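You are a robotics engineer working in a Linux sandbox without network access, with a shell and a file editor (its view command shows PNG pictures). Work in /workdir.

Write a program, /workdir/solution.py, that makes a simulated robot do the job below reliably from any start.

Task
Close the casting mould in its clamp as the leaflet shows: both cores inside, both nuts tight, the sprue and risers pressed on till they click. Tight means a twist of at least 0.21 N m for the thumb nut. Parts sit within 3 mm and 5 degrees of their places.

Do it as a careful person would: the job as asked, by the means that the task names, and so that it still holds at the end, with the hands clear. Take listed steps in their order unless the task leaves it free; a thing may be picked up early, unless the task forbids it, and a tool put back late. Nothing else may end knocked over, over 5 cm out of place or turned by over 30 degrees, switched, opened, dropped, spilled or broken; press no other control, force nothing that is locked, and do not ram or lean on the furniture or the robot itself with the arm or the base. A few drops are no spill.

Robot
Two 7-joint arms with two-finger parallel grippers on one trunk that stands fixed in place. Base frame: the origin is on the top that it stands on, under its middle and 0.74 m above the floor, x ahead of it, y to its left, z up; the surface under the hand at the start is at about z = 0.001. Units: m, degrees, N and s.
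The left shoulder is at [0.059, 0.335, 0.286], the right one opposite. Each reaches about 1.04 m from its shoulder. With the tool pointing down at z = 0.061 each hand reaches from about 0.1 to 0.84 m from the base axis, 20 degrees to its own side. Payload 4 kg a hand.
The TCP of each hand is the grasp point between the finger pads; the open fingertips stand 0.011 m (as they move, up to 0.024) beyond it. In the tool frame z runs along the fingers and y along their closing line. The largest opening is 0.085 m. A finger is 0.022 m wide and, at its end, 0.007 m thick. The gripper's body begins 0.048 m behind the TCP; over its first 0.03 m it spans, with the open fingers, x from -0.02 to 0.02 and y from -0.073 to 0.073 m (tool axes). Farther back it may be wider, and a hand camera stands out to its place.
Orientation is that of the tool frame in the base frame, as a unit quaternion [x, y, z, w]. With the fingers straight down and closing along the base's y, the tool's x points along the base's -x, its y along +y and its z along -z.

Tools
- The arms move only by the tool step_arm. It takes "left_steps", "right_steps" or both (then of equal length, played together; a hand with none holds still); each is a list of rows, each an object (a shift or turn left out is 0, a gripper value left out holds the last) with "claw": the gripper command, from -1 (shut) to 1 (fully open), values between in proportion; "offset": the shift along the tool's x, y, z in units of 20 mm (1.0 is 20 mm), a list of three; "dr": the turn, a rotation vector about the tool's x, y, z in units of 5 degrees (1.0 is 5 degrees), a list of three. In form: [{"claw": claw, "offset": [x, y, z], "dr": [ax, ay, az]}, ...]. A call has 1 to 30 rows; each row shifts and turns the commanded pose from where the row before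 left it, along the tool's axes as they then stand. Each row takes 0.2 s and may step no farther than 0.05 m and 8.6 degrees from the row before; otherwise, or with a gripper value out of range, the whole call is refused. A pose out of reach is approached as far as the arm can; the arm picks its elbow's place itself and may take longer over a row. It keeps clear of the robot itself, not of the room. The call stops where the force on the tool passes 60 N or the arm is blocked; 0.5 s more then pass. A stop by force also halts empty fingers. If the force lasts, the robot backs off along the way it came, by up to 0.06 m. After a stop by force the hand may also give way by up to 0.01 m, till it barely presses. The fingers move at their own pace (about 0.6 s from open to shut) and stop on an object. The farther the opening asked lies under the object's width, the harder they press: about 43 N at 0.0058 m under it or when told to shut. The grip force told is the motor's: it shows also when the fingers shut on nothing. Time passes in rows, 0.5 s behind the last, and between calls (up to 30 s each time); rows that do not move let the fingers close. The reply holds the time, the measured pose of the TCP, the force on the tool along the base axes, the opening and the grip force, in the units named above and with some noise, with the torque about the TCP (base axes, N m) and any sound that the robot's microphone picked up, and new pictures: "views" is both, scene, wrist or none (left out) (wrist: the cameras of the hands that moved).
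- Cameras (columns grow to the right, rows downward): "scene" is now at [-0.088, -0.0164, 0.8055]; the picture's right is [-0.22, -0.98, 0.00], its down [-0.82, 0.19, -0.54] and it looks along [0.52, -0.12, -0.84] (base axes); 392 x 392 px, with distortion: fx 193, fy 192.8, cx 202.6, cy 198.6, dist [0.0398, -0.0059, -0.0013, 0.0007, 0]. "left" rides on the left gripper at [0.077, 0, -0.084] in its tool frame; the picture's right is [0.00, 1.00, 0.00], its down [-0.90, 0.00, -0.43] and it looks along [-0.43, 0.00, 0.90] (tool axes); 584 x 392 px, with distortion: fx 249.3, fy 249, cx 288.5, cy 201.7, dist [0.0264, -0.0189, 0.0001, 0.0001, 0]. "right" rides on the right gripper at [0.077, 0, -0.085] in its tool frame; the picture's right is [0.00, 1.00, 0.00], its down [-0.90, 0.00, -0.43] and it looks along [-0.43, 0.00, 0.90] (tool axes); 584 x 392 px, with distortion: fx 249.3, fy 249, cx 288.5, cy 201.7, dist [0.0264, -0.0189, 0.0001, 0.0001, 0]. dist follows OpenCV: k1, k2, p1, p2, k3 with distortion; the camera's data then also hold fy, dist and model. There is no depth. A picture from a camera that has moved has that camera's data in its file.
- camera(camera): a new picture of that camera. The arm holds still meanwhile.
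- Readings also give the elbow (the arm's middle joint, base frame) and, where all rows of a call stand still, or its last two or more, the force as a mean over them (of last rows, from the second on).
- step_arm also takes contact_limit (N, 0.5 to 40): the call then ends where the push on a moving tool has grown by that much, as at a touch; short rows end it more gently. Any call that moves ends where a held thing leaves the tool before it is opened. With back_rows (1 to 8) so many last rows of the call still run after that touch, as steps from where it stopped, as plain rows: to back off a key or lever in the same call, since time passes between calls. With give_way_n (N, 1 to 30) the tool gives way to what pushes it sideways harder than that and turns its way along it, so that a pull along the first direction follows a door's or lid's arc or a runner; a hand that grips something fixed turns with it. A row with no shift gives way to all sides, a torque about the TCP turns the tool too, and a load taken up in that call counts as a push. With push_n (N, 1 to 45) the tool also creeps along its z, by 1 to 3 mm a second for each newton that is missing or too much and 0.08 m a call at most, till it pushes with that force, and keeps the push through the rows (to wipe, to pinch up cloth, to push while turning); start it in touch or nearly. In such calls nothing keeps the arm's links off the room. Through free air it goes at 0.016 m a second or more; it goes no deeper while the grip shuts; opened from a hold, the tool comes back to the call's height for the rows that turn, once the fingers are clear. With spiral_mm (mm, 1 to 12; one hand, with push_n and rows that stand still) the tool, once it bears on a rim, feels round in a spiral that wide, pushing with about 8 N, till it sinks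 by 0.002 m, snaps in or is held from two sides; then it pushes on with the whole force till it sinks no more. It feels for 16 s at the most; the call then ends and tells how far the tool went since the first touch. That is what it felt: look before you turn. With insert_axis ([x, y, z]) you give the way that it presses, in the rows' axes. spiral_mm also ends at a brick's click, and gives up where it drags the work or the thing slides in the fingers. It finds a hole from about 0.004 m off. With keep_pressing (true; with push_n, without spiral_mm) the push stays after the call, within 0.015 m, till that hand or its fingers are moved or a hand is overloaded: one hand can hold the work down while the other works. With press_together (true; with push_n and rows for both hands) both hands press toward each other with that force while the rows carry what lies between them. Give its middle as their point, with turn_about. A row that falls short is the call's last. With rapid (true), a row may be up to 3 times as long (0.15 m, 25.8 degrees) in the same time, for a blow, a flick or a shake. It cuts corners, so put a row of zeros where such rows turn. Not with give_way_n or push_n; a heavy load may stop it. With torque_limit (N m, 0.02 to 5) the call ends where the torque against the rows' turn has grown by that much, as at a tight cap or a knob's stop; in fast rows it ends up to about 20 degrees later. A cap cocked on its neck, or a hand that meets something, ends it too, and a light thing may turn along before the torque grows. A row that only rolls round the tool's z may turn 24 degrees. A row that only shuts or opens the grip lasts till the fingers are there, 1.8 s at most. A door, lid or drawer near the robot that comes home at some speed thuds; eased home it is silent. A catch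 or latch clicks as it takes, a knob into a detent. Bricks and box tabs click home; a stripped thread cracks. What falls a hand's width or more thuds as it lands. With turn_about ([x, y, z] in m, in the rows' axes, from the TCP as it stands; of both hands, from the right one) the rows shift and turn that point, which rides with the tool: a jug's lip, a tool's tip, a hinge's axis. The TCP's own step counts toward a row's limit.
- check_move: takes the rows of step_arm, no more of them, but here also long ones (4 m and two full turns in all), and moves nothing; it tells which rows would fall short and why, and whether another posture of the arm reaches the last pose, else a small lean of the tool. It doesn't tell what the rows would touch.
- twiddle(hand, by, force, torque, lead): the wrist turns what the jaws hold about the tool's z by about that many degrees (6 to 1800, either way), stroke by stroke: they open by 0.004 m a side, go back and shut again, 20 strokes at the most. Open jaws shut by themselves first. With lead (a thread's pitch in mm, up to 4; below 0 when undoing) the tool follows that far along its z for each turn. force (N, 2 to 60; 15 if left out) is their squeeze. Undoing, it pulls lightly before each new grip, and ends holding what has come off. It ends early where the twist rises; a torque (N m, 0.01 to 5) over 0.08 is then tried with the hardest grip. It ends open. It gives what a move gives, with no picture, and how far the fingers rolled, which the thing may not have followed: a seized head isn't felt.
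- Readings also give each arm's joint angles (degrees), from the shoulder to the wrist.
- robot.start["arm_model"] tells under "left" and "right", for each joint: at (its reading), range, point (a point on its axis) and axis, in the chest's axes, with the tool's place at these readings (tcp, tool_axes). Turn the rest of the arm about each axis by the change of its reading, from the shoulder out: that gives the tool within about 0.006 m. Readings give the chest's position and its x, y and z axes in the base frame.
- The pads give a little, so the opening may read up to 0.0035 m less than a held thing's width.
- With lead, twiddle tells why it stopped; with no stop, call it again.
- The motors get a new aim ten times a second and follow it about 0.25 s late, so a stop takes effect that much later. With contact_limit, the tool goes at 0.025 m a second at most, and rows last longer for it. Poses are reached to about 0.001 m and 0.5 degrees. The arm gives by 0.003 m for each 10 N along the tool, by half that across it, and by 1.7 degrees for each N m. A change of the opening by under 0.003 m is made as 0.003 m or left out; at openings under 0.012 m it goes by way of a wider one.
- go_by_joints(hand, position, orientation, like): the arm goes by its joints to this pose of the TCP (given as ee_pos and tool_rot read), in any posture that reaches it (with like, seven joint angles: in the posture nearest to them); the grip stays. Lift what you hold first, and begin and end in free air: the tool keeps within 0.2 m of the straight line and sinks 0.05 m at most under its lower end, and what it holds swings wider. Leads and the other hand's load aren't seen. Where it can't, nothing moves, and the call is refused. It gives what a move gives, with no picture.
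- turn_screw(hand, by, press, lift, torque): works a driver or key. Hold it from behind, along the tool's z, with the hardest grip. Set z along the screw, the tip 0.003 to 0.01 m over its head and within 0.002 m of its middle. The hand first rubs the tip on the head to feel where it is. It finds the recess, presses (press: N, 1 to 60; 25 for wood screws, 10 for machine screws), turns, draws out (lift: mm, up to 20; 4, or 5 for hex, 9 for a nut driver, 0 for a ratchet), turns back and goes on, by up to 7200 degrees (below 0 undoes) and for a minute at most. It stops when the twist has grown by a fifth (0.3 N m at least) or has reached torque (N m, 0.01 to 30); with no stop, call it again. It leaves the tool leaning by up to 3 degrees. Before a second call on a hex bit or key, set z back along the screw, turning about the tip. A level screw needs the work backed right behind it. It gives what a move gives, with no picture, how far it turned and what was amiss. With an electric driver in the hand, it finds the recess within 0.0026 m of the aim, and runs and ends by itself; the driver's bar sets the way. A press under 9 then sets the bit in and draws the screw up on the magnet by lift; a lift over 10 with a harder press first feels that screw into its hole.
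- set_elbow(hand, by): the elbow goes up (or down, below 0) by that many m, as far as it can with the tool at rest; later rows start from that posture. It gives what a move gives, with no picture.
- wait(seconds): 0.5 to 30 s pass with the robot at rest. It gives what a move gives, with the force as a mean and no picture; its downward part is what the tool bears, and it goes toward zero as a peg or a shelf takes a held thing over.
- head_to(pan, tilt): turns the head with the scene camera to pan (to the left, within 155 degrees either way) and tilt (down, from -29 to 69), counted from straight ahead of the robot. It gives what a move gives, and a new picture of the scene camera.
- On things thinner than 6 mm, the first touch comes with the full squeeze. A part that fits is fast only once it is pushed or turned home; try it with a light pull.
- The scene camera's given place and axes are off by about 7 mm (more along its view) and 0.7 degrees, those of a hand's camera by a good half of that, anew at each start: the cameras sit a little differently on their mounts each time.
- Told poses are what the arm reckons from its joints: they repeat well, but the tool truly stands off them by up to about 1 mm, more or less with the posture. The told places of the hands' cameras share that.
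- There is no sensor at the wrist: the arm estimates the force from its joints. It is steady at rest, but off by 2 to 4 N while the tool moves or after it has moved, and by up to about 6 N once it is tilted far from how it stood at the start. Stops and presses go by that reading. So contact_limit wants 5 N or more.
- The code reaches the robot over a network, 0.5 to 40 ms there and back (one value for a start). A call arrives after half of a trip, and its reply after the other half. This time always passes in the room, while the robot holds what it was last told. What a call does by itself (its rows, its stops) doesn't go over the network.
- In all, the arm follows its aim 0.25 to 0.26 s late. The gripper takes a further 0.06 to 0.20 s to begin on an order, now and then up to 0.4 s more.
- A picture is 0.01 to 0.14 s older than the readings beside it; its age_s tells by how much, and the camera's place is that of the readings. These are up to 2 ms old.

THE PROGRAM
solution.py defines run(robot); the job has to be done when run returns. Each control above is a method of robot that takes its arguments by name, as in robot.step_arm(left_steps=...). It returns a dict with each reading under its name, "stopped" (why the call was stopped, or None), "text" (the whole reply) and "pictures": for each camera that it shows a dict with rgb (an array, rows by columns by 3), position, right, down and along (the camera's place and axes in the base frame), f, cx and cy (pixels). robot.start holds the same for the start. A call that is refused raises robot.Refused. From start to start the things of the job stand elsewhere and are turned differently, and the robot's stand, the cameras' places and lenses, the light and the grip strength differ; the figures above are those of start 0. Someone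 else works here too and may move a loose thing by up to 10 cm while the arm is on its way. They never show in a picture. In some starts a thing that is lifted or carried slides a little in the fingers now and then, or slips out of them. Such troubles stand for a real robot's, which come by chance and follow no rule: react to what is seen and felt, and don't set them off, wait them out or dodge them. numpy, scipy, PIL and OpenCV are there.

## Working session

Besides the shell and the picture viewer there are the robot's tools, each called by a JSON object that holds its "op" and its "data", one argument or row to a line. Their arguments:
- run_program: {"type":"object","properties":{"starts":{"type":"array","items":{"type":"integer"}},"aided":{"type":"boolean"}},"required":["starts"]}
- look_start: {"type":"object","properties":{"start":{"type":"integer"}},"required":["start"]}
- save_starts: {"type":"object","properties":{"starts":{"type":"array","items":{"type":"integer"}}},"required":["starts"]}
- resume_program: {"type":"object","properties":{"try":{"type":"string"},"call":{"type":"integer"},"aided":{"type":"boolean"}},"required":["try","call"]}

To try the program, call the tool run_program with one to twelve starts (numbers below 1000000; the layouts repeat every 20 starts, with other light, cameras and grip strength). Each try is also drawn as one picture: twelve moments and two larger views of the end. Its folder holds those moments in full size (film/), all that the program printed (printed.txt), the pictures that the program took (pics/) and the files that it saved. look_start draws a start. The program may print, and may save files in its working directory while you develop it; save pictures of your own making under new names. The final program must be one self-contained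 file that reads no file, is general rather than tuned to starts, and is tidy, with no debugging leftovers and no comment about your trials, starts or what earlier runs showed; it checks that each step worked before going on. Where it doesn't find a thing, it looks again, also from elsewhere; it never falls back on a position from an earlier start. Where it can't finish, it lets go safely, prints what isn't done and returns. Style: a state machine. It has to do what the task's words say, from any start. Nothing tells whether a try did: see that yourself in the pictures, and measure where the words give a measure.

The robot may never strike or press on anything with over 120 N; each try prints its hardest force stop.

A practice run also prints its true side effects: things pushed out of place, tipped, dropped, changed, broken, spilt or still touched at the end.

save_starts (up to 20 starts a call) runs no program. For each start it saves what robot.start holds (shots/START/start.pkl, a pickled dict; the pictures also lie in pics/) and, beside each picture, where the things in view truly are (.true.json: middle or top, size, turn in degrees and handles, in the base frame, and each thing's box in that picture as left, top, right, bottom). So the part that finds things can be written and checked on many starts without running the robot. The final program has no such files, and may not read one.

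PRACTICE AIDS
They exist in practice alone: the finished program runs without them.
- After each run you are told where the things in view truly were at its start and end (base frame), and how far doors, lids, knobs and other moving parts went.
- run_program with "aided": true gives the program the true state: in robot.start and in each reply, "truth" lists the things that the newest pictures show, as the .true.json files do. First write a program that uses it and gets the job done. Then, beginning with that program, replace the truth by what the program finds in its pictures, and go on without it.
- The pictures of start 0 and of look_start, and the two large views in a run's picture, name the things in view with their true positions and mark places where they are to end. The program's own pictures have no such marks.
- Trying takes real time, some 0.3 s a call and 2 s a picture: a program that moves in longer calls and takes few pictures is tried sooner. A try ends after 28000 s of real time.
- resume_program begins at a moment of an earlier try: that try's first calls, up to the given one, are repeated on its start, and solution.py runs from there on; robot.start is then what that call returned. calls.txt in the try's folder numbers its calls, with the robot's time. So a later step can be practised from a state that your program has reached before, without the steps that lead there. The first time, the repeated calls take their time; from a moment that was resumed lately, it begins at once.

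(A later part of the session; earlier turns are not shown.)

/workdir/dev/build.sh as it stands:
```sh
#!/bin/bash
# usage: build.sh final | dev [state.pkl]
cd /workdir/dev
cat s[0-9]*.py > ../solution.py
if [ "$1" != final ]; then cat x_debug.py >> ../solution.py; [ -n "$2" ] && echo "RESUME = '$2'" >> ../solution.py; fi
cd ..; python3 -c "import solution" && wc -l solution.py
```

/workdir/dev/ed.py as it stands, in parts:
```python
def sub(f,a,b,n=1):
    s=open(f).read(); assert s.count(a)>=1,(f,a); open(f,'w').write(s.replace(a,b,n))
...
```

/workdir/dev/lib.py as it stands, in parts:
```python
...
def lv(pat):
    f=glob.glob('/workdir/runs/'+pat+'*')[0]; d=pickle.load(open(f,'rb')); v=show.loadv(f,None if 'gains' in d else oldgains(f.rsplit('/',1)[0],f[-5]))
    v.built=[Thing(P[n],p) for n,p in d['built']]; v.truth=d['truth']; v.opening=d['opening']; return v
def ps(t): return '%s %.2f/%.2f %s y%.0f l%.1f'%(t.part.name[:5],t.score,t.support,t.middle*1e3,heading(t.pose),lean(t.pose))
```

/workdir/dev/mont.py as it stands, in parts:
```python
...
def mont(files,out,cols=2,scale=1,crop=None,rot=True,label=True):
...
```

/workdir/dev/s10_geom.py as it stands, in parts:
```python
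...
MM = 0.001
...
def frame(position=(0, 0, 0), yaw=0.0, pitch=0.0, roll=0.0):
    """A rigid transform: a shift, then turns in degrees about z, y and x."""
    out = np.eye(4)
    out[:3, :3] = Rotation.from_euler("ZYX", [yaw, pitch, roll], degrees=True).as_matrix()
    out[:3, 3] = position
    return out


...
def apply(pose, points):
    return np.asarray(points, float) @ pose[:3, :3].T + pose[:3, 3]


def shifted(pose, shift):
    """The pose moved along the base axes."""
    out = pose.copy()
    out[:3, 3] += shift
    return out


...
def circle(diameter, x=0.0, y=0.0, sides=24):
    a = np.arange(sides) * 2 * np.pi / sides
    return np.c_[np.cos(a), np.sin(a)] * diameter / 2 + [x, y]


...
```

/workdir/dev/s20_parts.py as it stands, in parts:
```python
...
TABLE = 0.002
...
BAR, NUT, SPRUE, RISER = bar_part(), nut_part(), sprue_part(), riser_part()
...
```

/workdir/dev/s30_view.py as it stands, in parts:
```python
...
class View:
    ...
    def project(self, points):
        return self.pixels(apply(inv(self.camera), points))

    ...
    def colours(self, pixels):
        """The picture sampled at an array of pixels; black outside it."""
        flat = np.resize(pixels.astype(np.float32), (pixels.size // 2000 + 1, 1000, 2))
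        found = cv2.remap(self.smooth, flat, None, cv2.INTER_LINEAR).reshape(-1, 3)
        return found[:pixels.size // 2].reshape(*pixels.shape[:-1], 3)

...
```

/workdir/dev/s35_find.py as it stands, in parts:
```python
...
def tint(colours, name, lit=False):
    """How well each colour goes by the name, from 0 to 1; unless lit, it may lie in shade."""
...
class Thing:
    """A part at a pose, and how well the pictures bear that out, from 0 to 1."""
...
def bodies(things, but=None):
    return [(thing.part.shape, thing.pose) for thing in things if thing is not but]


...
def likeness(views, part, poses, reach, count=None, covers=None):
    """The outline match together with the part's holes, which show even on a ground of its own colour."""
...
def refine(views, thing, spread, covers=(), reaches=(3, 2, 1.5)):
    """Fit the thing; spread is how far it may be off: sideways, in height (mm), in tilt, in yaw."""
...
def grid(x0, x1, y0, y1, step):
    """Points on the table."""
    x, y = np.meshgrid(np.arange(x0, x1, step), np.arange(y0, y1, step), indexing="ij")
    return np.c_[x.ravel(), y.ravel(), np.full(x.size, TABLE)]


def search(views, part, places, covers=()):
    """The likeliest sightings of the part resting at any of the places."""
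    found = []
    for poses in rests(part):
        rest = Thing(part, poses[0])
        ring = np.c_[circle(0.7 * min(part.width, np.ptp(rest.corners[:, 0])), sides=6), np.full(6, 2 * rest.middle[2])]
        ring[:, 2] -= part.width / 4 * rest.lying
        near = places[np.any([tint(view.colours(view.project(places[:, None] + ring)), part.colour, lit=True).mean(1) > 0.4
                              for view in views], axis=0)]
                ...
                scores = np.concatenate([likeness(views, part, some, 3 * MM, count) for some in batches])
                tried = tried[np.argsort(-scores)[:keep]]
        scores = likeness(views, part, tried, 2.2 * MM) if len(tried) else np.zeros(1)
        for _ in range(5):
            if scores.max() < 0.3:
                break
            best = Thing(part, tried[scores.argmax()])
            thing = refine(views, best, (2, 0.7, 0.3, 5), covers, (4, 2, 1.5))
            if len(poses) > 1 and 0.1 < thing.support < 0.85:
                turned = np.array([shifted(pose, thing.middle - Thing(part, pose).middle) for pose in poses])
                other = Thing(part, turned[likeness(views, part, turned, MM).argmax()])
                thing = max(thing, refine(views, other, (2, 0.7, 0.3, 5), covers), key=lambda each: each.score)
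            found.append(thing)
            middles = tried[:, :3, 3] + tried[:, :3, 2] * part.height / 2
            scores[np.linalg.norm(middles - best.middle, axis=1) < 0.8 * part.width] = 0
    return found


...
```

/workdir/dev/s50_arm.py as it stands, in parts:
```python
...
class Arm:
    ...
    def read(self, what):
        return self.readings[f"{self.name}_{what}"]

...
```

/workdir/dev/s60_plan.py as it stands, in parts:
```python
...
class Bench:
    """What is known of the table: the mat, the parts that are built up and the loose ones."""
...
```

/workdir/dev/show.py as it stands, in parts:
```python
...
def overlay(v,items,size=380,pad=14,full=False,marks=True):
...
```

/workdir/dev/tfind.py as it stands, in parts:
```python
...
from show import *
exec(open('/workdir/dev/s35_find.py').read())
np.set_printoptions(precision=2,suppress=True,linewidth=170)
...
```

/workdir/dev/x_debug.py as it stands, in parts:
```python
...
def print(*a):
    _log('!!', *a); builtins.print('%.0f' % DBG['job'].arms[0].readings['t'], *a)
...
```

```bash
cd /workdir; sed -n 300,600p dev/s70_job.py; cat dev/x_debug.py
```

```text
    def choose(self):
        """Pick the best move that its arm can carry out."""
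        self.plans += 1
        for move in self.moves(self.target) if self.plans < MAX_PLANS else ():
            self.use(move.arm)
            if self.bench.feasible(self.target, move):
                self.move = move
                return self.approach
        self.doubted.append(self.target.middle)
        raise Trouble(f"no way to take the {self.target.part.name}")

    # ------------------------------------------------------------ states: taking and carrying

    def approach(self):
        """Bring the open fingers over the thing and look whether it is still there."""
        bench, move, thing = self.bench, self.move, self.target
        bench.update()
        self.arm.grip(move.opening)
        tool = thing.pose @ move.grasp
        rise = thing.corners[:, 2].max() + 0.01 - apply(tool, fingers(move.opening).skin)[:, 2].min()
        self.travel(shifted(tool, UP * rise))
        view, covers = self.arm.look(), bodies(bench.built + bench.loose, thing)
        there = refine([view], thing, (2, 0.5, 0.05, 3), covers, (5, 3, 1.5))
        self.views.append(view)
        level, free = (refine(self.views, there, spread, covers) for spread in ((1, 1, 0.05, 2), (2, 2, 6, 2)))
        best = free if free.support > level.support + 0.1 else level
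        if best.support < 0.75 * there.support:
            best, self.views = there, [view]
        if best.support < SURE:
            raise Trouble(f"the {thing.part.name} is no longer where it was")
        if abs(thing.altitude) < 3 * MM < abs(best.altitude):
            raise Trouble(f"the {thing.part.name} does not lie as it seemed to")
        before, thing.pose = thing.corners, best.pose
        if np.linalg.norm(thing.corners - before, axis=1).max() > 3 * MM:
            return self.choose
        self.arm.settle(shifted(thing.pose @ move.grasp, UP * rise), tolerance=0.7 * MM, tries=2)
        return self.grasp

    def grasp(self):
        """Close the fingers on the thing and see how it sits in them while its height is still known."""
        arm, thing, grasp = self.arm, self.target, self.move.grasp
        depth = (thing.pose @ grasp)[2, 3]
        arm.lift(depth - arm.pose[2, 3], 5 * MM, contact_limit=9)
        if arm.pose[2, 3] > depth + 2 * MM:
            raise Trouble(f"the fingers met something on the way down to the {thing.part.name}")
        arm.grip(0)
        self.check_grip()
        self.bench.loose.remove(thing)
        self.bench.update()
        off = apply(inv(arm.pose), thing.middle) - apply(inv(thing.pose @ grasp), thing.middle)
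        self.held = fit_held(arm.look(), self.squeezed(), shifted(inv(grasp), off * [1, 0, 1]),
                             [1, 0.7, 0.15, 0.15, 0.15, 0.3], bodies(self.bench.built + self.bench.loose))
        return self.carry

    def carry(self):
        self.arm.lift(0.015)
        self.check_grip()
        clearance = 0.012 + (self.step.entry * MM if self.move.into_seat else 0.004)
        self.travel(shifted(self.move.goal @ inv(self.held), UP * clearance))
        return self.align if self.move.into_seat else self.set_down

    def set_down(self):
        """Put the thing on the table at the goal of its move."""
        self.watch_held()
        arm, thing = self.arm, Thing(self.target.part, self.move.goal)
        tool = thing.pose @ inv(self.held)
        arm.settle(shifted(tool, UP * 0.012), tolerance=1.5 * MM, tries=2)
        spare = apply(tool, fingers(self.move.width).skin)[:, 2].min() - TABLE - 0.5 * MM
        arm.lift(tool[2, 3] - min(spare, MM) - arm.pose[2, 3], 3 * MM, contact_limit=7)
        self.let_go()
        self.target = thing
        self.bench.loose.append(thing)
        return self.examine if thing.part is self.step.part and self.mishap is None else self.next_step

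    # ------------------------------------------------------------ states: fitting a part

    def align(self):
        """Line the part up over its seat, going by a picture that shows them both."""
        built, step = self.bench.built, self.step
        view = self.watch_held()
        if np.linalg.norm(turn_between(self.held, inv(self.move.grasp))) > 5:
            return self.put_back()
        base = built[step.base]
        base = refine([view], base, (0.4, 0.1, 0.02, 0.4), bodies(built, base) + [(step.part.shape, view.tool @ self.held)])
        goal = step.seat_on(base) @ inv(self.seat) @ self.move.goal
        self.arm.settle(shifted(goal @ inv(self.held), UP * (step.entry + 3) * MM), self.held[:3, 3])
        return self.insert

    def insert(self):
        """Lower the part into its seat; if it stops short, push it, and then feel for the way in."""
        def too_high():
            return self.height_over_seat() > proud + 1.5 * MM

        arm, proud = self.arm, self.step.proud * MM
        arm.clicked = False
        arm.lift(proud - 4 * MM - self.height_over_seat(), 2 * MM, contact_limit=6)
        for feel in ({}, {"spiral_mm": 3}):
            if too_high():
                arm.play([{}] * 3, push_n=10, **feel)
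                self.watch_held()
        aside = np.linalg.norm((arm.pose @ self.held - self.seat)[:2, 3])
        if too_high() or aside > 3.5 * MM or not self.gripping():
            raise Trouble(f"the {self.step.part.name} did not go into its seat")
        return self.release

    def release(self):
        arm, step = self.arm, self.step
        self.let_go()
        self.target = Thing(step.part, shifted(self.move.goal, UP * step.rise))
        top = self.seat[2, 3] + step.part.height + step.proud * MM
        arm.lift(top + 0.012 - arm.pose[2, 3] + fingertip(step.part.width), 0.01)
        if step.clicks:
            return self.accept if arm.clicked else self.press
        return self.check

    def press(self):
        """Press on the part's top with the fingertips, ever harder and then rocking it, until it clicks."""
        arm, part = self.arm, self.step.part
        opening = 14 * MM if part is SPRUE else 0
        aside = 0.1 * (self.seat - self.bench.built[self.step.base].pose)[:3, 3] * [1, 1, 0]
        top = arm.pose
        top[:3, 3] = self.seat[:3, 3] + aside + UP * (part.height + fingertip(opening))
        arm.grip(opening)
        arm.settle(shifted(top, UP * 8 * MM), tolerance=0.6 * MM, tries=2)
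        arm.lift(-10 * MM, 2 * MM, contact_limit=6)
        touch = arm.pose
        pushes = [(force, 0) for force in (10, 15, 20, 25, 30, 35, 40, 45, 45)]
        pushes += [(45, aim) for aim in circle(2.4 * MM, sides=6)]
        for force, aim in pushes if touch[2, 3] < top[2, 3] + 3 * MM else ():
            if not arm.clicked:
                back = aim - apply(inv(touch), arm.pose[:3, 3])[:2]
                arm.play([{"offset": [*(back / 0.02).tolist(), 0]}, {}, {}], push_n=force)
        arm.lift(0.02, 0.01)
        if not arm.clicked:
            raise Trouble(f"the {part.name} did not click")
        return self.accept

    def check(self):
        seen = seen_at([self.arm.look()], self.target, bodies(self.bench.built))
        if seen.support < 0.75 or not sits(seen, self.target):
            raise Trouble(f"the {self.step.part.name} is not seen to be in its seat")
        return self.accept

    def accept(self):
        self.bench.built.append(Thing(self.step.part, shifted(self.seat, UP * self.step.rise)))
        return self.step_done()

    # ------------------------------------------------------------ states: the nuts

    @property
    def nuts(self):
        return [thing for thing in self.bench.built if thing.part is NUT]

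    def over_nut(self, nut):
        """The tool at the nut, wound back for a stroke."""
        return self.arm.above(nut.pose[:3, 3] + UP * (NUT.tips + MM + fingertip(NUT.width)), 315)

    def reach_nut(self, nut):
        self.bench.update()
        self.travel(shifted(self.over_nut(nut), UP * 0.02))
        self.arm.grip(NUT.width + 9 * MM)
        self.arm.settle(shifted(self.over_nut(nut), UP * 0.015), tolerance=0.5 * MM, tries=2)
        self.arm.lift(-0.015, 5 * MM, contact_limit=9)

    def nut_height(self, nut):
        """The nut's height as a picture tells it: good for a difference, less so in itself."""
        view, covers = self.arm.look(), bodies(self.bench.built, nut)
        tries = [refine([view], Thing(NUT, nut.pose @ frame(yaw=yaw)), (0.3, 3, 0.05, 10), covers, (5, 3, 2, 1.5))
                 for yaw in (0, 10, 20)]
        best = max(tries, key=lambda thing: thing.support)
        if best.support < SURE:
            raise Trouble("a nut is not where it should be")
        return best.pose[2, 3]

    def turn_nut(self, nut, angle, squeeze, speed):
        """One stroke from where the fingers are. Tells how far it went and whether the twist stopped it."""
        arm = self.arm
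        arm.grip(NUT.width - squeeze)
        if not NUT.width - 3 * MM < arm.read("opening") < NUT.width + 2.5 * MM:
            raise Trouble("the fingers missed the nut")
        twist, count = arm.polar(arm.pose)[2], int(angle / speed) + 1
        row = {"dr": [0, 0, angle / count / 5], "offset": [0, 0, PITCH * angle / count / 360 / 0.02]}
        limit = float(np.clip(0.0105 * arm.read("finger_force"), *TIGHT))
        stopped = arm.play([row] * count, torque_limit=limit)["stopped"]
        turned = twist - arm.polar(arm.pose)[2]
        arm.grip(NUT.width + 9 * MM)
        nut.pose[2, 3] = max(nut.pose[2, 3] - PITCH * turned / 360, STEPS[6].seat_on(self.bench.built[0])[2, 3])
        return turned, "torque" in str(stopped)

    def wind_back(self, nut):
        back = 315 - self.arm.polar(self.arm.pose)[2]
        count = int(abs(back) / 23) + 1
        self.arm.play([{"dr": [0, 0, -back / count / 5]}] * count)
        self.arm.settle(self.over_nut(nut), tolerance=0.6 * MM, tries=2)

    def run_down(self):
        """Spin both nuts down to just over the bar, so that neither levers it up."""
        level = STEPS[6].seat_on(self.bench.built[0])[2, 3] + 1.1 * MM
        self.use(min(self.arms, key=lambda arm: max(arm.strain(arm.above(nut.middle)) for nut in self.nuts)
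                     + 10 * (arm is not self.arm)))
        for nut in self.nuts[::-1]:
            if nut.pose[2, 3] < level + 0.1 * MM:
                continue
            self.reach_nut(nut)
            reckoned, seen = nut.pose[2, 3], self.nut_height(nut)
            for _ in range(10):
                angle = min(270, 45 * round((nut.pose[2, 3] - level) / PITCH * 8))
                if angle > 0:
                    self.turn_nut(nut, angle, 3 * MM, 23)
                    self.wind_back(nut)
            sunk = seen - self.nut_height(nut)
            self.arm.lift(0.025)
            if sunk < reckoned - nut.pose[2, 3] - 2 * MM:
                nut.pose[2, 3] = reckoned - sunk
                raise Trouble("a nut did not follow its thread all the way")
        return self.tighten

    def tighten(self):
        """Turn the nuts by turns until each stands the twist again and again without giving."""
        firm = 0
        for turn in range(30):
            nut = self.nuts[turn % 2]
            self.reach_nut(nut)
            turned, stopped = self.turn_nut(nut, 135, NUT.width, 10)
            again = 0
            if stopped:
                again, stopped = self.turn_nut(nut, 60, NUT.width, 5)
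            self.arm.lift(0.025)
            firm = firm + 1 if stopped and again < 30 else 0
            if firm >= 3 and turned < 55:
                for nut in self.nuts:
                    nut.pose[2, 3] = STEPS[6].seat_on(self.bench.built[0])[2, 3]
                self.nuts_tight = True
                return self.step_done()
        raise Trouble("the nuts do not come tight")

    # ------------------------------------------------------------ states: trouble and the end

    def recover(self):
        """Try again with what is still held or put it back; else get clear for a fresh look."""
        arm = self.arm
        if not self.calibrated:
            return self.prepare
        if self.held is None:
            self.mishap = (self.target or self.bench.built[0]).middle
        else:
            self.mishap = apply(arm.pose @ self.held, UP * self.target.part.height / 2)
            if self.gripping():
                if self.move.into_seat:
                    arm.lift(max(0, self.step.entry * MM - self.height_over_seat()))
                return self.carry if self.move.into_seat and self.troubles % 3 else self.put_back()
        self.held = None
        self.get_clear()
        if self.troubles % 3 == 0:
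            arm.go_home()
        return self.next_step

    def get_clear(self):
        self.arm.grip(self.arm.read("opening") + 8 * MM)
        self.arm.lift(max(0.04, 0.15 - self.arm.pose[2, 3]))

    def finish(self):
        self.travel(self.arm.rest)
        return None

    def give_up(self):
        """Bring what is held back to where it was taken."""
        if self.held is not None:
            self.travel(shifted(self.target.pose @ inv(self.held), UP * 0.015))
        return self.retire

    def retire(self):
        """Put down what is held and take the hand away."""
        if self.held is not None:
            self.arm.lift(-Thing(self.target.part, self.arm.pose @ self.held).altitude, 4 * MM, contact_limit=7)
        self.get_clear()
        self.arm.go_home()
        return None

    def report(self):
        done = len(self.bench.built) if self.bench else 1
        missing = [f"{step.part.name} not fitted" for step in STEPS[done:]] + ["nuts not tight"] * (not self.nuts_tight)
        print("Not done: " + "; ".join(missing) if missing else "The mould is closed.")


def run(robot):
    Job(robot).run()


# ================================================================ DEV ONLY
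import pickle, time, os, traceback
np.set_printoptions(precision=2, suppress=True, linewidth=200)
DBG = dict(n=0, job=None, state='', last=None)
import builtins
_LOG = None
_TN = {'lower mould half': 'lower mould half', 'core': 'window core', 'upper mould half': 'upper mould half', 'clamp bar': 'clamp bar', 'thumb nut': 'thumb nut', 'riser': 'vent riser', 'sprue': 'pouring sprue'}
def _log(*a):
    global _LOG
    _LOG = _LOG or open('log.txt', 'w')
    builtins.print('%6.1f' % DBG['job'].arms[0].readings['t'], *a, file=_LOG, flush=True)
def print(*a):
    _log('!!', *a); builtins.print('%.0f' % DBG['job'].arms[0].readings['t'], *a)
def _pose(p):
    return '[%.1f %.1f %.1f] y%.1f l%.1f' % (*(p[:3, 3] * 1e3), wrap(tool_yaw(p)), lean(p))
def _true(view, part, pose):
    ts = [t for t in (getattr(view, 'truth', None) or []) if t['name'] == _TN.get(part.name)]
    if not ts: return ''
    m = Thing(part, pose).middle
    t = min(ts, key=lambda t: np.linalg.norm(np.array(t['centre']) - m))
    return 'TRUE-est %s tilt %s' % ((np.array(t['centre']) - m) * 1e3, t.get('tilt'))
def _mark(view, part, pose):
    if hasattr(view, 'file'):
        view.items.append((part.name, pose)); _save(view)
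def _save(v):
    pickle.dump(dict(gains=v.gains, rgb=v.rgb, focal=v.focal, centre=v.centre, dist=v.dist, camera=v.camera, tool=v.tool, opening=v.opening, items=v.items, truth=v.truth, built=v.built), open(v.file, 'wb'))
_look = Arm.look
def look(self, *a, **k):
    v = _look(self, *a, **k); v.gains = self.gains; v.file = 'v%03d_%s_%s.pkl' % (DBG['n'], DBG['state'], self.name[0]); DBG['n'] += 1
    v.items = []; v.built = [(t.part.name, t.pose) for t in DBG['job'].bench.built] if DBG['job'].bench else []; v.opening = self.read('opening'); v.truth = self.readings.get('truth'); _save(v); DBG['last'] = v; return v
Arm.look = look
_call = Arm.call
def call(self, method, **kw):
    r = _call(self, method, **kw)
    opts = {k: v for k, v in kw.items() if k in ('contact_limit', 'push_n', 'spiral_mm', 'torque_limit', 'give_way_n')}
    extra = [l[:200] for l in r['text'].split('\n') if not l.startswith(('left_', 'right_', 'chest', 'head', 't:', 'truth')) and 'joints allow' not in l] if method != 'camera' else []
    if opts or r['stopped'] or r.get('heard'):
        _log('     ', opts, _pose(self.pose), 'F', self.read('force'), 'T', self.read('ft_torque'), 'op', self.read('opening'), self.read('finger_force'), r.get('heard') or '', ' | '.join(e.split('; the commanded')[0] for e in extra))
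        if r.get('heard') and 'snap' not in str(r['heard']): print('heard', r['heard'], DBG['state'])
    return r
Arm.call = call
_move = Arm.move
def move(self, goals, **k):
    start = self.pose
    try:
        _move(self, goals, **k)
        if np.linalg.norm(self.pose[:3, 3] - goals[-1][:3, 3]) > 0.006: _log('    short (tolerated)', _pose(goals[-1]), 'at', _pose(self.pose), self.read('joint angles'), [l for l in self.readings['text'].split('\n') if not l.startswith(('left_', 'right_', 'chest', 'head', 't:', 'truth'))])
    except Trouble:
        _log('    SHORT', _pose(start), self.polar(start), '->', [_pose(g) for g in goals], self.polar(goals[-1]), 'at', _pose(self.pose), self.read('joint angles'), self.read('elbow'), [l for l in self.readings['text'].split('\n') if not l.startswith(('left_', 'right_', 'chest', 'head', 't:', 'truth'))]); raise
Arm.move = move
_can = Arm.can_move
def can(self, goals):
    ok = _can(self, goals)
    if not ok: _log('    cannot', self.name[0], _pose(goals[-1]))
    return ok
Arm.can_move = can
def _held(name, f):
    def g(view, part, held, *a, **k):
        outer = not DBG.get('inheld'); DBG['inheld'] = True
        h = f(view, part, held, *a, **k)
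        if outer:
            DBG['inheld'] = False; _mark(view, part, view.tool @ h)
            _log('    ' + name, h[:3, 3] * 1e3, 'change', (h[:3, 3] - held[:3, 3]) * 1e3, turn_between(np.eye(4), h @ inv(held)), view.file[:4], _true(view, part, view.tool @ h))
            if name == 'slide' and np.linalg.norm(h[:3, 3] - held[:3, 3]) > 1.5 * MM: print('slide', part.name, np.round((h[:3, 3] - held[:3, 3]) * 1e3, 1), view.file[:4])
        return h
    return g
fit_held = _held('held', fit_held); follow_slide = _held('slide', follow_slide)
_refine = refine
def refine(views, thing, spread, *a, **k):
    r = _refine(views, thing, spread, *a, **k)
    if not DBG.get('quiet'):
        _log('    fit%d %s %.2f/%.2f' % (len(views), thing.part.name[:5], r.score, r.support), _pose(r.pose), 'moved', (r.middle - thing.middle) * 1e3, views[-1].file[:4], _true(views[-1], thing.part, r.pose)); _mark(views[-1], thing.part, r.pose)
    return r
_search = search
def search(*a, **k):
    DBG['quiet'] = True; r = _search(*a, **k); DBG['quiet'] = False; return r
_fit_mount = fit_mount
def fit_mount(views, clamp):
    r = _fit_mount(views, clamp); _log('    mount', r[0][:3, 3] * 1e3, turn_between(views[0].mount, r[0]), _pose(r[1]), '%.2f' % r[2]); return r
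def _dump(j):
    b = j.bench
    pickle.dump(dict(gains=[a.gains for a in j.arms], mounts=[a.mount for a in j.arms], offsets=[a.offset for a in j.arms], arm=j.arms.index(j.arm), edges=(b.near, b.far, b.right, b.left), built=[(t.part.name, t.pose) for t in b.built], tight=j.nuts_tight), open('state_%07.1f.pkl' % j.arms[0].readings['t'], 'wb'))
def _restore(j, f):
    d = pickle.load(open(f, 'rb')); P = {p.name: p for p in (CLAMP, LOWER, CORE, UPPER, BAR, NUT, SPRUE, RISER)}
    for a, m, o in zip(j.arms, d['mounts'], d['offsets']): a.mount, a.offset = m, o
    for a, g in zip(j.arms, d.get('gains', ())): a.gains = g
    j.arm = j.arms[d['arm']]; j.bench = Bench(j.arms, d['built'][0][1], d['edges']); j.bench.built = [Thing(P[n], p) for n, p in d['built']]; j.bench.update(); j.nuts_tight = d['tight']; j.calibrated = True
def _wrap(name):
    f = getattr(Job, name)
    def g(self):
        DBG['state'] = name; t0 = time.process_time()
        if name == 'next_step': _dump(self)
        else: _log(name, self.arm.name[0], self.step.part.name if self.bench and len(self.bench.built) < len(STEPS) else '')
        r = f(self)
        if name == 'find_clamp': _log('    mat', np.array([self.bench.near, self.bench.far, self.bench.right, self.bench.left]) * 1e3)
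        if name == 'survey':
            _log('    loose', ', '.join('%s %.2f (%.0f %.0f) l%.0f' % (t.part.name[:5], t.score, *t.middle[:2] * 1e3, lean(t.pose)) for t in self.bench.loose), 'cpu %.1f' % (time.process_time() - t0), DBG['last'].file[:4])
            for t in self.bench.loose: _mark(DBG['last'], t.part, t.pose)
        if name == 'inspect': _log('    ->', r.__name__, 'cpu %.1f' % (time.process_time() - t0))
        if name == 'examine':
            _mark(DBG['last'], self.target.part, self.target.pose)
            _log('    target %s %.2f' % (self.target.part.name[:5], self.target.score), _pose(self.target.pose), 'cpu %.1f' % (time.process_time() - t0), DBG['last'].file[:4], _true(DBG['last'], self.target.part, self.target.pose))
        if name == 'choose':
            m = self.move
            _log('    plan', m.arm.name[0], 'cost %.0f op %.0f' % (m.cost, m.opening * 1e3), 'tw %.0f>%.0f' % (m.arm.polar(self.target.pose @ m.grasp)[2], m.arm.polar(m.goal @ m.grasp)[2]), 'tilt %.0f' % (180 - lean(self.target.pose @ m.grasp)), 'seat' if m.into_seat else _pose(m.goal), 'cpu %.1f' % (time.process_time() - t0))
        if name in ('insert',): _log('    over seat %.2f' % (self.height_over_seat() * 1e3))
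        return r
    g.__name__ = name; setattr(Job, name, g)
for _n in 'prepare find_clamp calibrate inspect retire next_step survey examine choose approach grasp carry set_down align insert press release check run_down tighten recover finish give_up'.split():
    _wrap(_n)
INJECT = None
_align = Job.align
def align(self):
    key = len(self.bench.built); arm = self.arm
    if INJECT and key in INJECT and key not in DBG.setdefault('dropped', set()):
        DBG['dropped'].add(key); rng = np.random.default_rng(int(arm.readings['t'] * 1000) + key)
        far = rng.choice([0.002, 0.008, 0.02]); off = np.r_[rng.normal(0, far, 2), rng.uniform(0, 0.015)]
        self.travel(self.bench.raised(shifted(arm.pose, off), arm.read('opening'), apply(self.held, self.target.part.shape.skin)))
        print('INJECT', self.step.part.name, np.round(off * 1e3)); arm.grip(self.move.width + 6 * MM)
    return _align(self)
Job.align = align
RESUME = None
def run(robot):
    j = DBG['job'] = Job(robot)
    if RESUME:
        _restore(j, RESUME); j.prepare = j.next_step
    j.run()
```

```bash
cd /workdir; cat dev/lib.py dev/treg.py dev/tany.py dev/ed.py dev/show.py; ls runs
```

```text
import sys,glob,time,pickle
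sys.path.insert(0,'/workdir/dev')
exec(''.join(open(f).read() for f in sorted(glob.glob('/workdir/dev/s[0-9]*.py'))))
import show
show.View=View
from mont import mont
np.set_printoptions(precision=2,suppress=True,linewidth=200)
P={p.name:p for p in (CLAMP,LOWER,CORE,UPPER,BAR,NUT,SPRUE,RISER)}
TN={'lower mould half':LOWER,'window core':CORE,'upper mould half':UPPER,'clamp bar':BAR,'thumb nut':NUT,'vent riser':RISER,'pouring sprue':SPRUE}
@lru_cache(None)
def oldgains(d,arm):
    fs=sorted(glob.glob(d+'/v*_find_clamp_%s.pkl'%arm))
    if not fs: return np.ones(3)
    v=show.loadv(fs[0]); b=pickle.load(open(fs[0],'rb'))['built']
    return white_balance(v,b[0][1][:3,3] if b else [.33,0])
def lv(pat):
    f=glob.glob('/workdir/runs/'+pat+'*')[0]; d=pickle.load(open(f,'rb')); v=show.loadv(f,None if 'gains' in d else oldgains(f.rsplit('/',1)[0],f[-5]))
    v.built=[Thing(P[n],p) for n,p in d['built']]; v.truth=d['truth']; v.opening=d['opening']; return v
def ps(t): return '%s %.2f/%.2f %s y%.0f l%.1f'%(t.part.name[:5],t.score,t.support,t.middle*1e3,heading(t.pose),lean(t.pose))
"""regression of the regular search on saved survey and examine views"""
exec(open('/workdir/dev/lib.py').read())
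from multiprocessing import Pool
import collections
def tiltoff(t,true):
    d=abs(lean(t.pose)-true['tilt'])
    return min(d,abs(180-lean(t.pose)-true['tilt'])) if t.part is CORE else d
def one(a):
    run,f=a; v=lv(run+'/'+f); out=[]
    if not v.truth: return out
    b=Bench([],v.built[0].pose,(-.166,.154,-.238,.238)); b.built=v.built; cov=bodies(v.built)
    T=[t for t in v.truth if t['name'] in TN and t['centre'][2]<.03 and not any(np.linalg.norm(x.middle-t['centre'])<.006 for x in v.built)]
    if 'survey' in v.name:
        places=b.places(b.area(.05,3*MM)); found=[]; t0=time.time()
        for part in (LOWER,CORE,UPPER,BAR,NUT,SPRUE,RISER):
            for t in search([v],part,places,cov): t.score-=b.unlikely(t); found.append(t)
        found=distinct(found); used=set(); out.append(('cpu','',time.time()-t0,run,f))
        for t in found:
            m=[i for i,x in enumerate(T) if TN[x['name']] is t.part and np.linalg.norm((t.middle-x['centre'])[:2])<.012 and tiltoff(t,x)<25]
            if m: used.add(m[0]); out.append(('survey',t.part.name,t.score,run,f))
            elif t.score>.25: out.append(('false',t.part.name+' l%.0f'%lean(t.pose),t.score,run,f))
        out+=[('survey',TN[x['name']].name,0,run,f) for i,x in enumerate(T) if i not in used]
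    elif v.items:
        n,pose=v.items[-1]; seen=Thing(P[n],pose)
        m=[x for x in T if TN[x['name']] is seen.part and np.linalg.norm((seen.middle-x['centre'])[:2])<.012]
        if m:
            places=b.places(grid(-.03,.03,-.03,.03,2*MM)+seen.middle)
            F=[t for p in ((NUT,SPRUE) if seen.part in (NUT,SPRUE) else (seen.part,)) for t in search([v],p,places,cov)]
            F=[t for t in F if np.linalg.norm((t.middle-m[0]['centre'])[:2])<.02]
            good=max([t.score for t in F if t.part is seen.part and tiltoff(t,m[0])<25]+[0]); bad=max([t.score for t in F if t.part is not seen.part or tiltoff(t,m[0])>=25]+[0])
            out+=[('examine',n,good,run,f),('margin',n,good-bad,run,f)]
    return out
jobs=[]
for d in sorted(sum((glob.glob('/workdir/runs/'+p) for p in sys.argv[1].split(',')),[])):
    run=d.split('/')[-1]; fs=[f.split('/')[-1] for f in sorted(glob.glob(d+'/v*'))]
    jobs+=[(run,f[:4]) for f in [f for f in fs if 'survey' in f][:1]+[f for f in fs if 'examine' in f][:18]]
with Pool(2) as p: R=sum(p.map(one,jobs),[])
D=collections.defaultdict(list)
for r in R: D[r[:2]].append(r[2:])
for k in sorted(D):
    v=sorted(D[k],reverse=k[0] in('false','cpu')); print('%-8s%-22s n%3d med %.2f '%(*k,len(v),np.median([x[0] for x in v])),' '.join('%.2f:%s/%s'%(x[0],x[1][1:3]+x[1][8:],x[2]) for x in v[:4]))
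exec(open('/workdir/dev/lib.py').read())
import re,os
def cases(pats):
    for d in sorted(sum((glob.glob('/workdir/runs/'+p) for p in pats),[])):
        run=d.split('/')[-1]; fs=[f.split('/')[-1] for f in sorted(glob.glob(d+'/v*'))]
        L=open(d+'/log.txt').read()
        parts=re.findall(r'[\d.]+ inspect [lr] (.*)',L); groups=[]
        for i,f in enumerate(fs):
            if 'inspect' in f:
                if groups and len(groups[-1])<3 and groups[-1][-1]==fs[i-1]: groups[-1].append(f)
                else: groups.append([f])
        for name,g in zip(parts,groups):
            if len(g)<2: continue
            vs=[lv(run+'/'+f[:4]) for f in g]; part=P[name]
            place=np.mean([(v.tool@frame([0.03,0,0]))[:3,3] for v in vs],0)
            T={tuple(t['centre']):t for v in vs for t in v.truth or [] if t['name'] in TN}
            free=[t for t in T.values() if not any(b.part is TN[t['name']] and np.linalg.norm(b.middle-t['centre'])<.004 for b in vs[0].built)]
            mine=sorted([t for t in free if TN[t['name']] is part],key=lambda t:np.linalg.norm((t['centre']-place)[:2]))
            if not mine or np.abs((mine[0]['centre']-place)[:2]).max()>.11: continue
            twins=[(part.shape,shifted(frame(t['centre']),-UP*part.height/2)) for t in mine[1:] if t['tilt']<20 and np.linalg.norm(np.subtract(t['centre'],mine[0]['centre']))>.01]
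            yield run+'/'+g[0][:4],vs,part,place,bodies(vs[0].built)+twins,mine[0]
if __name__=='__main__':
    ims=[]; seen=set()
    for name,vs,part,place,covers,true in cases(sys.argv[1].split(',')):
        key=(name[:11],part.name,tuple(np.round(np.array(true['centre'])*200)),true['tilt']//10)
        if key in seen or len(sys.argv)>2 and sys.argv[2] not in part.name+name: continue
        seen.add(key); t0=time.time(); b=Bench([],vs[0].built[0].pose,(-.166,.154,-.238,.238)); b.built=vs[0].built
        b.loose=[Thing(part,c[1]) for c in covers[len(b.built):]]; r=sorted(b.locate(vs,part,place),key=lambda t:-t.score)
        r=r if isinstance(r,list) else [r]
        t=r[0] if r else None
        if t is None: print(name,part.name[:5],'NONE',true['centre'],true['tilt']); continue
        e=np.array(true['centre'])-t.middle; dl=lean(t.pose)-true['tilt']
        if part is CORE: dl=min(abs(dl),abs(180-lean(t.pose)-true['tilt']))
        bad=np.linalg.norm(e[:2])>.003 or abs(dl)>8
        print(name[4:],'BAD' if bad else '   ',ps(t),'err',np.round(e*1e3,1),'true tilt',true['tilt'],'| next',[ '%.2f l%.0f d%.0f'%(o.score,lean(o.pose),1e3*np.linalg.norm(o.middle-t.middle)) for o in r if np.linalg.norm(o.middle-t.middle)>.003 or abs(lean(o.pose)-lean(t.pose))>8][:2],'%.1fs'%(time.time()-t0))
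        if bad: ims+=[show.overlay(v,[(part.name,t.pose)],250,30) for v in vs]
    if ims: mont(ims[:24],'/workdir/a.png',6,rot=False)
def sub(f,a,b,n=1):
    s=open(f).read(); assert s.count(a)>=1,(f,a); open(f,'w').write(s.replace(a,b,n))
def between(f,a,b,new):
    s=open(f).read(); i=s.index(a); j=s.index(b,i) if b else len(s); open(f,'w').write(s[:i]+new+s[j:])
import pickle,sys,glob
sys.path.insert(0,'/workdir/dev')
exec(''.join(open(f'/workdir/dev/{f}.py').read() for f in ('s10_geom','s20_parts','s30_view')))
from mont import mont
PARTS={p.name:p for p in (CLAMP,LOWER,CORE,UPPER,BAR,NUT,SPRUE,RISER)}
def loadv(f,gains=None):
    d=pickle.load(open(f,'rb')); t=d['camera']
    v=View(dict(rgb=d['rgb'],f=d['focal'][0],fy=d['focal'][1],cx=d['centre'][0],cy=d['centre'][1],dist=d['dist'],right=t[:3,0],down=t[:3,1],along=t[:3,2],position=t[:3,3]),d['tool'],d.get('opening',0.05),None,d.get('gains',(1,1,1)) if gains is None else gains)
    v.camera=d['camera']; v.items=d['items']; v.name=f.split('/')[-1][:-4]; return v
def overlay(v,items,size=380,pad=14,full=False,marks=True):
    P=[]
    for n,pose in items:
        sh=PARTS[n].shape; P.append(v.project(apply(pose,sh.samples[sh.seen_from(apply(inv(pose),v.eye)),:3])))
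    if full or not P: x0,y0,x1,y1=0,0,*v.rgb.shape[1::-1]
    else:
        x0,y0=np.maximum(P[0].min(0)-pad,0).astype(int);x1,y1=(P[0].max(0)+pad).astype(int)
    im=v.rgb[y0:y1,x0:x1,::-1]
    if im.size==0: return np.zeros((size,size,3),np.uint8)
    s=size/max(im.shape[:2]); im=cv2.resize(im,None,fx=s,fy=s,interpolation=cv2.INTER_CUBIC)
    if marks:
      for i,px in enumerate(P):
        for p in px[::1 if s>2 else 2]: cv2.circle(im,tuple(np.round(((p-[x0,y0]+.5)*s-.5)*16).astype(int)),10,(255,255,0) if i==0 else (0,255,0),-1,cv2.LINE_AA,4)
    im=cv2.rotate(im,cv2.ROTATE_180); cv2.putText(im,getattr(v,'name',''),(3,14),0,0.45,(0,255,255),1); return im
if __name__=='__main__':
    import argparse
    a=argparse.ArgumentParser();a.add_argument('f',nargs='+');a.add_argument('-o',default='/workdir/a.png');a.add_argument('-c',type=int,default=4);a.add_argument('-s',type=int,default=340);a.add_argument('-p',type=int,default=20);a.add_argument('-F',action='store_true');a.add_argument('-n',action='store_true')
    a=a.parse_args(); vs=[loadv(f) for f in a.f]
    mont([overlay(v,v.items,a.s,a.p,a.F,not a.n) for v in vs],a.o,a.c,rot=False)
002_start1
003_start0
004_start0
005_start0
006_start0
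007_start0
008_start0
009_start0
010_start0
011_start0
012_start0
013_start1
013_start14
013_start6
014_start0
015_start0
016_start0
016_start1
016_start2
016_start3
017_start0
017_start1
017_start16
017_start18
017_start3
017_start8
018_start18
019_start10
019_start11
019_start18
019_start2
019_start4
019_start5
019_start6
019_start7
019_start8
019_start9
020_start10
021_start10
022_start10
023_start10
024_start12
024_start13
024_start14
024_start15
024_start17
024_start19
024_start20
024_start21
024_start22
024_start23
024_start28
024_start36
025_start12
025_start13
025_start15
025_start21
```

```bash
cd /workdir; cat > /tmp/t10.py <<'E'
exec(open('/workdir/dev/lib.py').read())
v=lv('019_start7/v063'); print(v.name)
T=[t for t in v.truth if t['name']=='pouring sprue']; print(T)
c=np.array(T[0]['centre'])
b=Bench([],v.built[0].pose,(-.166,.154,-.238,.238)); b.built=v.built
pose=frame([*c[:2],TABLE])
for k in (0.5,0.7,0.88):
    ring=np.c_[circle(k*SPRUE.width,sides=6),np.full(6,SPRUE.height)]
    col=v.colours(v.project(apply(pose,ring))); print(k,col.round(0).tolist(),tint(col,'yellow',True),tint(col,'yellow'))
print(ps(refine([v],Thing(SPRUE,pose),(2,.7,.3,5),bodies(v.built))))
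places=b.places(grid(-.03,.03,-.03,.03,2*MM)+c)
print([ps(t) for t in search([v],SPRUE,places,bodies(v.built))])
mont([show.overlay(v,[('sprue',pose)],500,40,marks=False)],'/workdir/a.png',1,rot=False)
E
python3 /tmp/t10.py
```

```text
v063_examine_l
[{'name': 'pouring sprue', 'centre': [0.273, 0.061, 0.022], 'size': [0.029, 0.029, 0.04], 'yaw': -22.0, 'tilt': 0, 'foot_top_z': [0.002, 0.042]}]
0.5 [[70.0, 41.0, 11.0], [84.0, 46.0, 3.0], [83.0, 42.0, 2.0], [74.0, 34.0, 0.0], [32.0, 10.0, 0.0], [7.0, 4.0, 3.0]] [1. 1. 1. 1. 0. 0.] [1. 1. 1. 1. 0. 0.]
0.7 [[73.0, 39.0, 2.0], [108.0, 60.0, 1.0], [92.0, 47.0, 1.0], [92.0, 44.0, 1.0], [87.0, 45.0, 3.0], [35.0, 13.0, 2.0]] [1.   1.   1.   1.   1.   0.94] [1.   1.   1.   1.   1.   0.94]
0.88 [[211.0, 150.0, 43.0], [210.0, 147.0, 32.0], [216.0, 150.0, 36.0], [216.0, 151.0, 35.0], [199.0, 141.0, 34.0], [201.0, 143.0, 40.0]] [1. 1. 1. 1. 1. 1.] [1. 1. 1. 1. 1. 1.]
sprue 0.91/0.98 [272.89  61.16  22.09] y0 l0.0
['sprue 0.27/0.37 [275.31  59.03  22.02] y0 l0.0', 'sprue 0.15/0.30 [268.77  67.45  16.54] y-51 l90.0', 'sprue 0.36/0.46 [268.25  62.39  21.88] y180 l180.0']
```

View /workdir/a.png

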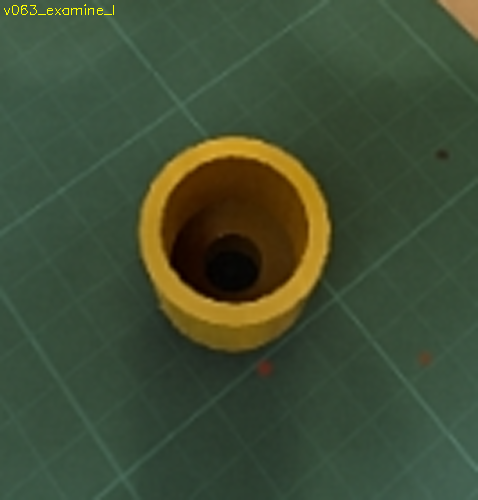

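```bash
cd /workdir; cat >> /tmp/t10.py <<'E'
for reach in (1.5,2.2,3):
    print(reach)
    for dx in range(-4,5):
        poses=np.array([shifted(pose,[dx*MM,dy*MM,0]) for dy in range(-4,5)])
        print(likeness([v],SPRUE,poses,reach*MM))
for dx,dy in ((0,0),(1,-1),(2,-2),(3,-2)):
  for reaches in ((4,2,1.5),(6,4,2,1.5)):
    print(dx,dy,reaches,ps(refine([v],Thing(SPRUE,shifted(pose,[dx*MM,dy*MM,0])),(2,.7,.3,5),bodies(v.built),reaches)))
print(v.eye-c)
E
python3 /tmp/t10.py | tail -42
```

```text
0.88 [[211.0, 150.0, 43.0], [210.0, 147.0, 32.0], [216.0, 150.0, 36.0], [216.0, 151.0, 35.0], [199.0, 141.0, 34.0], [201.0, 143.0, 40.0]] [1. 1. 1. 1. 1. 1.] [1. 1. 1. 1. 1. 1.]
sprue 0.91/0.98 [272.89  61.16  22.09] y0 l0.0
['sprue 0.27/0.37 [275.31  59.03  22.02] y0 l0.0', 'sprue 0.15/0.30 [268.77  67.45  16.54] y-51 l90.0', 'sprue 0.36/0.46 [268.25  62.39  21.88] y180 l180.0']
1.5
[0.42 0.43 0.45 0.57 0.62 0.6  0.52 0.46 0.46]
[0.45 0.47 0.48 0.63 0.67 0.62 0.53 0.5  0.51]
[0.47 0.45 0.5  0.74 0.75 0.72 0.6  0.53 0.56]
[0.5  0.48 0.6  0.76 0.76 0.77 0.71 0.62 0.58]
[0.49 0.48 0.75 0.82 0.87 0.78 0.72 0.65 0.54]
[0.56 0.56 0.77 0.81 0.82 0.72 0.71 0.61 0.4 ]
[0.57 0.56 0.75 0.76 0.8  0.64 0.47 0.4  0.31]
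[0.51 0.51 0.66 0.58 0.58 0.49 0.46 0.41 0.33]
[0.37 0.48 0.56 0.55 0.55 0.51 0.47 0.38 0.33]
2.2
[0.46 0.46 0.51 0.66 0.67 0.64 0.58 0.53 0.47]
[0.47 0.5  0.67 0.75 0.77 0.72 0.66 0.57 0.51]
[0.52 0.56 0.78 0.78 0.79 0.74 0.78 0.68 0.58]
[0.55 0.6  0.78 0.82 0.85 0.85 0.75 0.72 0.56]
[0.57 0.68 0.85 0.89 0.86 0.85 0.76 0.7  0.54]
[0.62 0.77 0.86 0.86 0.86 0.84 0.75 0.67 0.53]
[0.61 0.8  0.86 0.87 0.84 0.81 0.74 0.58 0.37]
[0.59 0.76 0.78 0.79 0.77 0.63 0.53 0.45 0.36]
[0.53 0.68 0.64 0.63 0.63 0.54 0.5  0.39 0.36]
3
[0.49 0.51 0.68 0.72 0.72 0.71 0.66 0.59 0.5 ]
[0.52 0.62 0.78 0.78 0.76 0.73 0.77 0.71 0.54]
[0.56 0.8  0.83 0.82 0.87 0.83 0.81 0.71 0.6 ]
[0.61 0.89 0.91 0.89 0.85 0.84 0.81 0.66 0.61]
[0.76 0.91 0.92 0.89 0.85 0.85 0.8  0.65 0.62]
[0.8  0.92 0.91 0.92 0.85 0.86 0.77 0.67 0.64]
[0.81 0.91 0.91 0.92 0.9  0.89 0.77 0.71 0.6 ]
[0.81 0.85 0.92 0.92 0.91 0.88 0.75 0.56 0.41]
[0.78 0.81 0.8  0.81 0.73 0.65 0.53 0.42 0.41]
0 0 (4, 2, 1.5) sprue 0.91/0.98 [272.89  61.16  22.09] y1 l0.0
0 0 (6, 4, 2, 1.5) sprue 0.91/0.98 [272.89  61.16  22.09] y1 l0.0
1 -1 (4, 2, 1.5) sprue 0.91/0.98 [272.9   61.15  22.11] y1 l0.0
1 -1 (6, 4, 2, 1.5) sprue 0.92/0.99 [272.9   61.16  22.12] y1 l0.0
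2 -2 (4, 2, 1.5) sprue 0.27/0.37 [275.31  59.03  22.02] y0 l0.0
2 -2 (6, 4, 2, 1.5) sprue 0.91/0.98 [272.86  61.14  22.03] y-1 l0.0
3 -2 (4, 2, 1.5) sprue 0.33/0.45 [275.95  60.41  21.94] y-1 l0.0
3 -2 (6, 4, 2, 1.5) sprue 0.33/0.45 [275.93  60.42  21.94] y-1 l0.0
[ 0.03 -0.02  0.16]
```

```bash
cd /workdir/dev; python3 - <<'E'
from ed import *
sub('s35_find.py','''            if len(poses) > 1 and 0.1 < thing.support < 0.85:
                turned = np.array([shifted(pose, thing.middle - Thing(part, pose).middle) for pose in poses])
                other = Thing(part, turned[likeness(views, part, turned, MM).argmax()])
                thing = max(thing, refine(views, other, (2, 0.7, 0.3, 5), covers), key=lambda each: each.score)
''','''            if 0.1 < thing.support < 0.85:
                other = refine(views, sharpest(views, thing, poses), (2, 0.7, 0.3, 5), covers)
                thing = max(thing, other, key=lambda each: each.score)
''')
sub('s35_find.py','''def search(views, part, places, covers=()):''','''def sharpest(views, thing, turns):
    """The thing turned, and then shifted a little, to where its outline fits most sharply."""
    def best(poses):
        return Thing(thing.part, poses[likeness(views, thing.part, np.array(poses), MM).argmax()])

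    turned = best([shifted(pose, thing.middle - Thing(thing.part, pose).middle) for pose in turns])
    return best([shifted(turned.pose, [x * MM, y * MM, 0]) for x, y in product(range(-3, 4), repeat=2)])


def search(views, part, places, covers=()):''')
E
python3 /tmp/t10.py | sed -n 7,7p; cd /workdir; time python3 dev/treg.py '019_*,024_*'
```

```text
['sprue 0.91/0.98 [272.89  61.16  22.11] y1 l0.0', 'sprue 0.14/0.30 [267.85  67.52  16.56] y-34 l90.0', 'sprue 0.37/0.48 [268.25  62.39  21.81] y179 l180.0']
cpu                            n 22 med 13.87  17.77:19t9/v010 16.19:24t21/v010 15.60:24t15/v010 15.51:19t10/v010
examine clamp bar              n 18 med 0.71  0.48:19t18/v036 0.55:24t19/v038 0.59:24t36/v036 0.61:19t2/v039
examine core                   n 41 med 1.00  0.42:24t21/v024 0.68:19t11/v017 0.70:24t20/v017 0.86:24t23/v024
examine lower mould half       n 25 med 1.00  0.92:24t21/v011 0.96:19t11/v011 0.98:19t10/v012 0.99:24t17/v011
examine riser                  n108 med 0.82  0.64:24t36/v081 0.69:24t19/v077 0.71:19t11/v092 0.72:24t36/v094
examine sprue                  n 53 med 0.88  0.75:19t4/v060 0.79:24t28/v081 0.79:19t2/v061 0.80:24t28/v077
examine thumb nut              n 37 med 0.86  0.55:24t23/v049 0.69:24t20/v041 0.78:24t22/v042 0.78:19t6/v042
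examine upper mould half       n 23 med 1.00  0.88:19t11/v030 1.00:19t8/v046 1.00:19t10/v031 1.00:19t18/v030
false   clamp bar l0           n  2 med 0.25  0.25:24t17/v010 0.25:24t36/v010
false   core l0                n 22 med 0.28  0.48:24t22/v010 0.44:24t15/v010 0.42:19t6/v010 0.41:19t10/v010
false   core l90               n 31 med 0.37  0.67:24t13/v007 0.56:24t13/v007 0.51:24t14/v010 0.44:24t12/v010
false   riser l94              n  2 med 0.29  0.29:19t10/v010 0.28:19t8/v021
false   thumb nut l0           n  1 med 0.27  0.27:19t9/v010
margin  clamp bar              n 18 med 0.71  0.48:19t18/v036 0.55:24t19/v038 0.59:24t36/v036 0.61:19t2/v039
margin  core                   n 41 med 0.67  0.09:24t20/v017 0.22:24t21/v024 0.43:24t20/v023 0.45:19t11/v017
margin  lower mould half       n 25 med 0.20  0.20:19t2/v011 0.20:24t15/v011 0.20:19t9/v011 0.20:19t18/v011
margin  riser                  n108 med 0.41  0.08:24t36/v081 0.13:19t4/v081 0.13:24t36/v094 0.14:24t19/v077
margin  sprue                  n 53 med 0.55  0.41:24t17/v067 0.42:19t4/v060 0.43:24t23/v068 0.43:24t28/v077
margin  thumb nut              n 37 med 0.38  0.18:24t23/v049 0.21:19t6/v042 0.29:19t11/v042 0.31:19t2/v045
margin  upper mould half       n 23 med 0.57  0.39:19t11/v030 0.45:24t12/v070 0.46:24t12/v057 0.46:24t12/v044
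survey  clamp bar              n 22 med 0.71  0.00:24t13/v007 0.57:19t11/v010 0.61:24t17/v010 0.63:24t21/v010
survey  core                   n 43 med 0.85  0.00:24t13/v007 0.42:19t2/v010 0.51:24t21/v010 0.60:24t22/v010
survey  lower mould half       n 22 med 0.79  0.50:19t10/v010 0.52:24t17/v010 0.54:19t9/v010 0.54:24t15/v010
survey  riser                  n 44 med 0.77  0.00:24t13/v007 0.59:24t23/v010 0.59:24t20/v010 0.63:19t2/v010
survey  sprue                  n 22 med 0.82  0.00:24t13/v007 0.54:19t9/v010 0.69:19t2/v010 0.69:19t10/v010
survey  thumb nut              n 44 med 0.90  0.00:19t9/v010 0.00:24t13/v007 0.00:24t13/v007 0.67:19t2/v010
survey  upper mould half       n 22 med 0.94  0.70:24t13/v007 0.73:19t9/v010 0.73:19t11/v010 0.82:19t4/v010
real	5m30.468s
user	10m31.697s
sys	0m11.540s
```

```bash
cd /workdir; dev/build.sh dev; echo "INJECT = set(range(5, 11))" >> solution.py
```

```text
1952 solution.py
```

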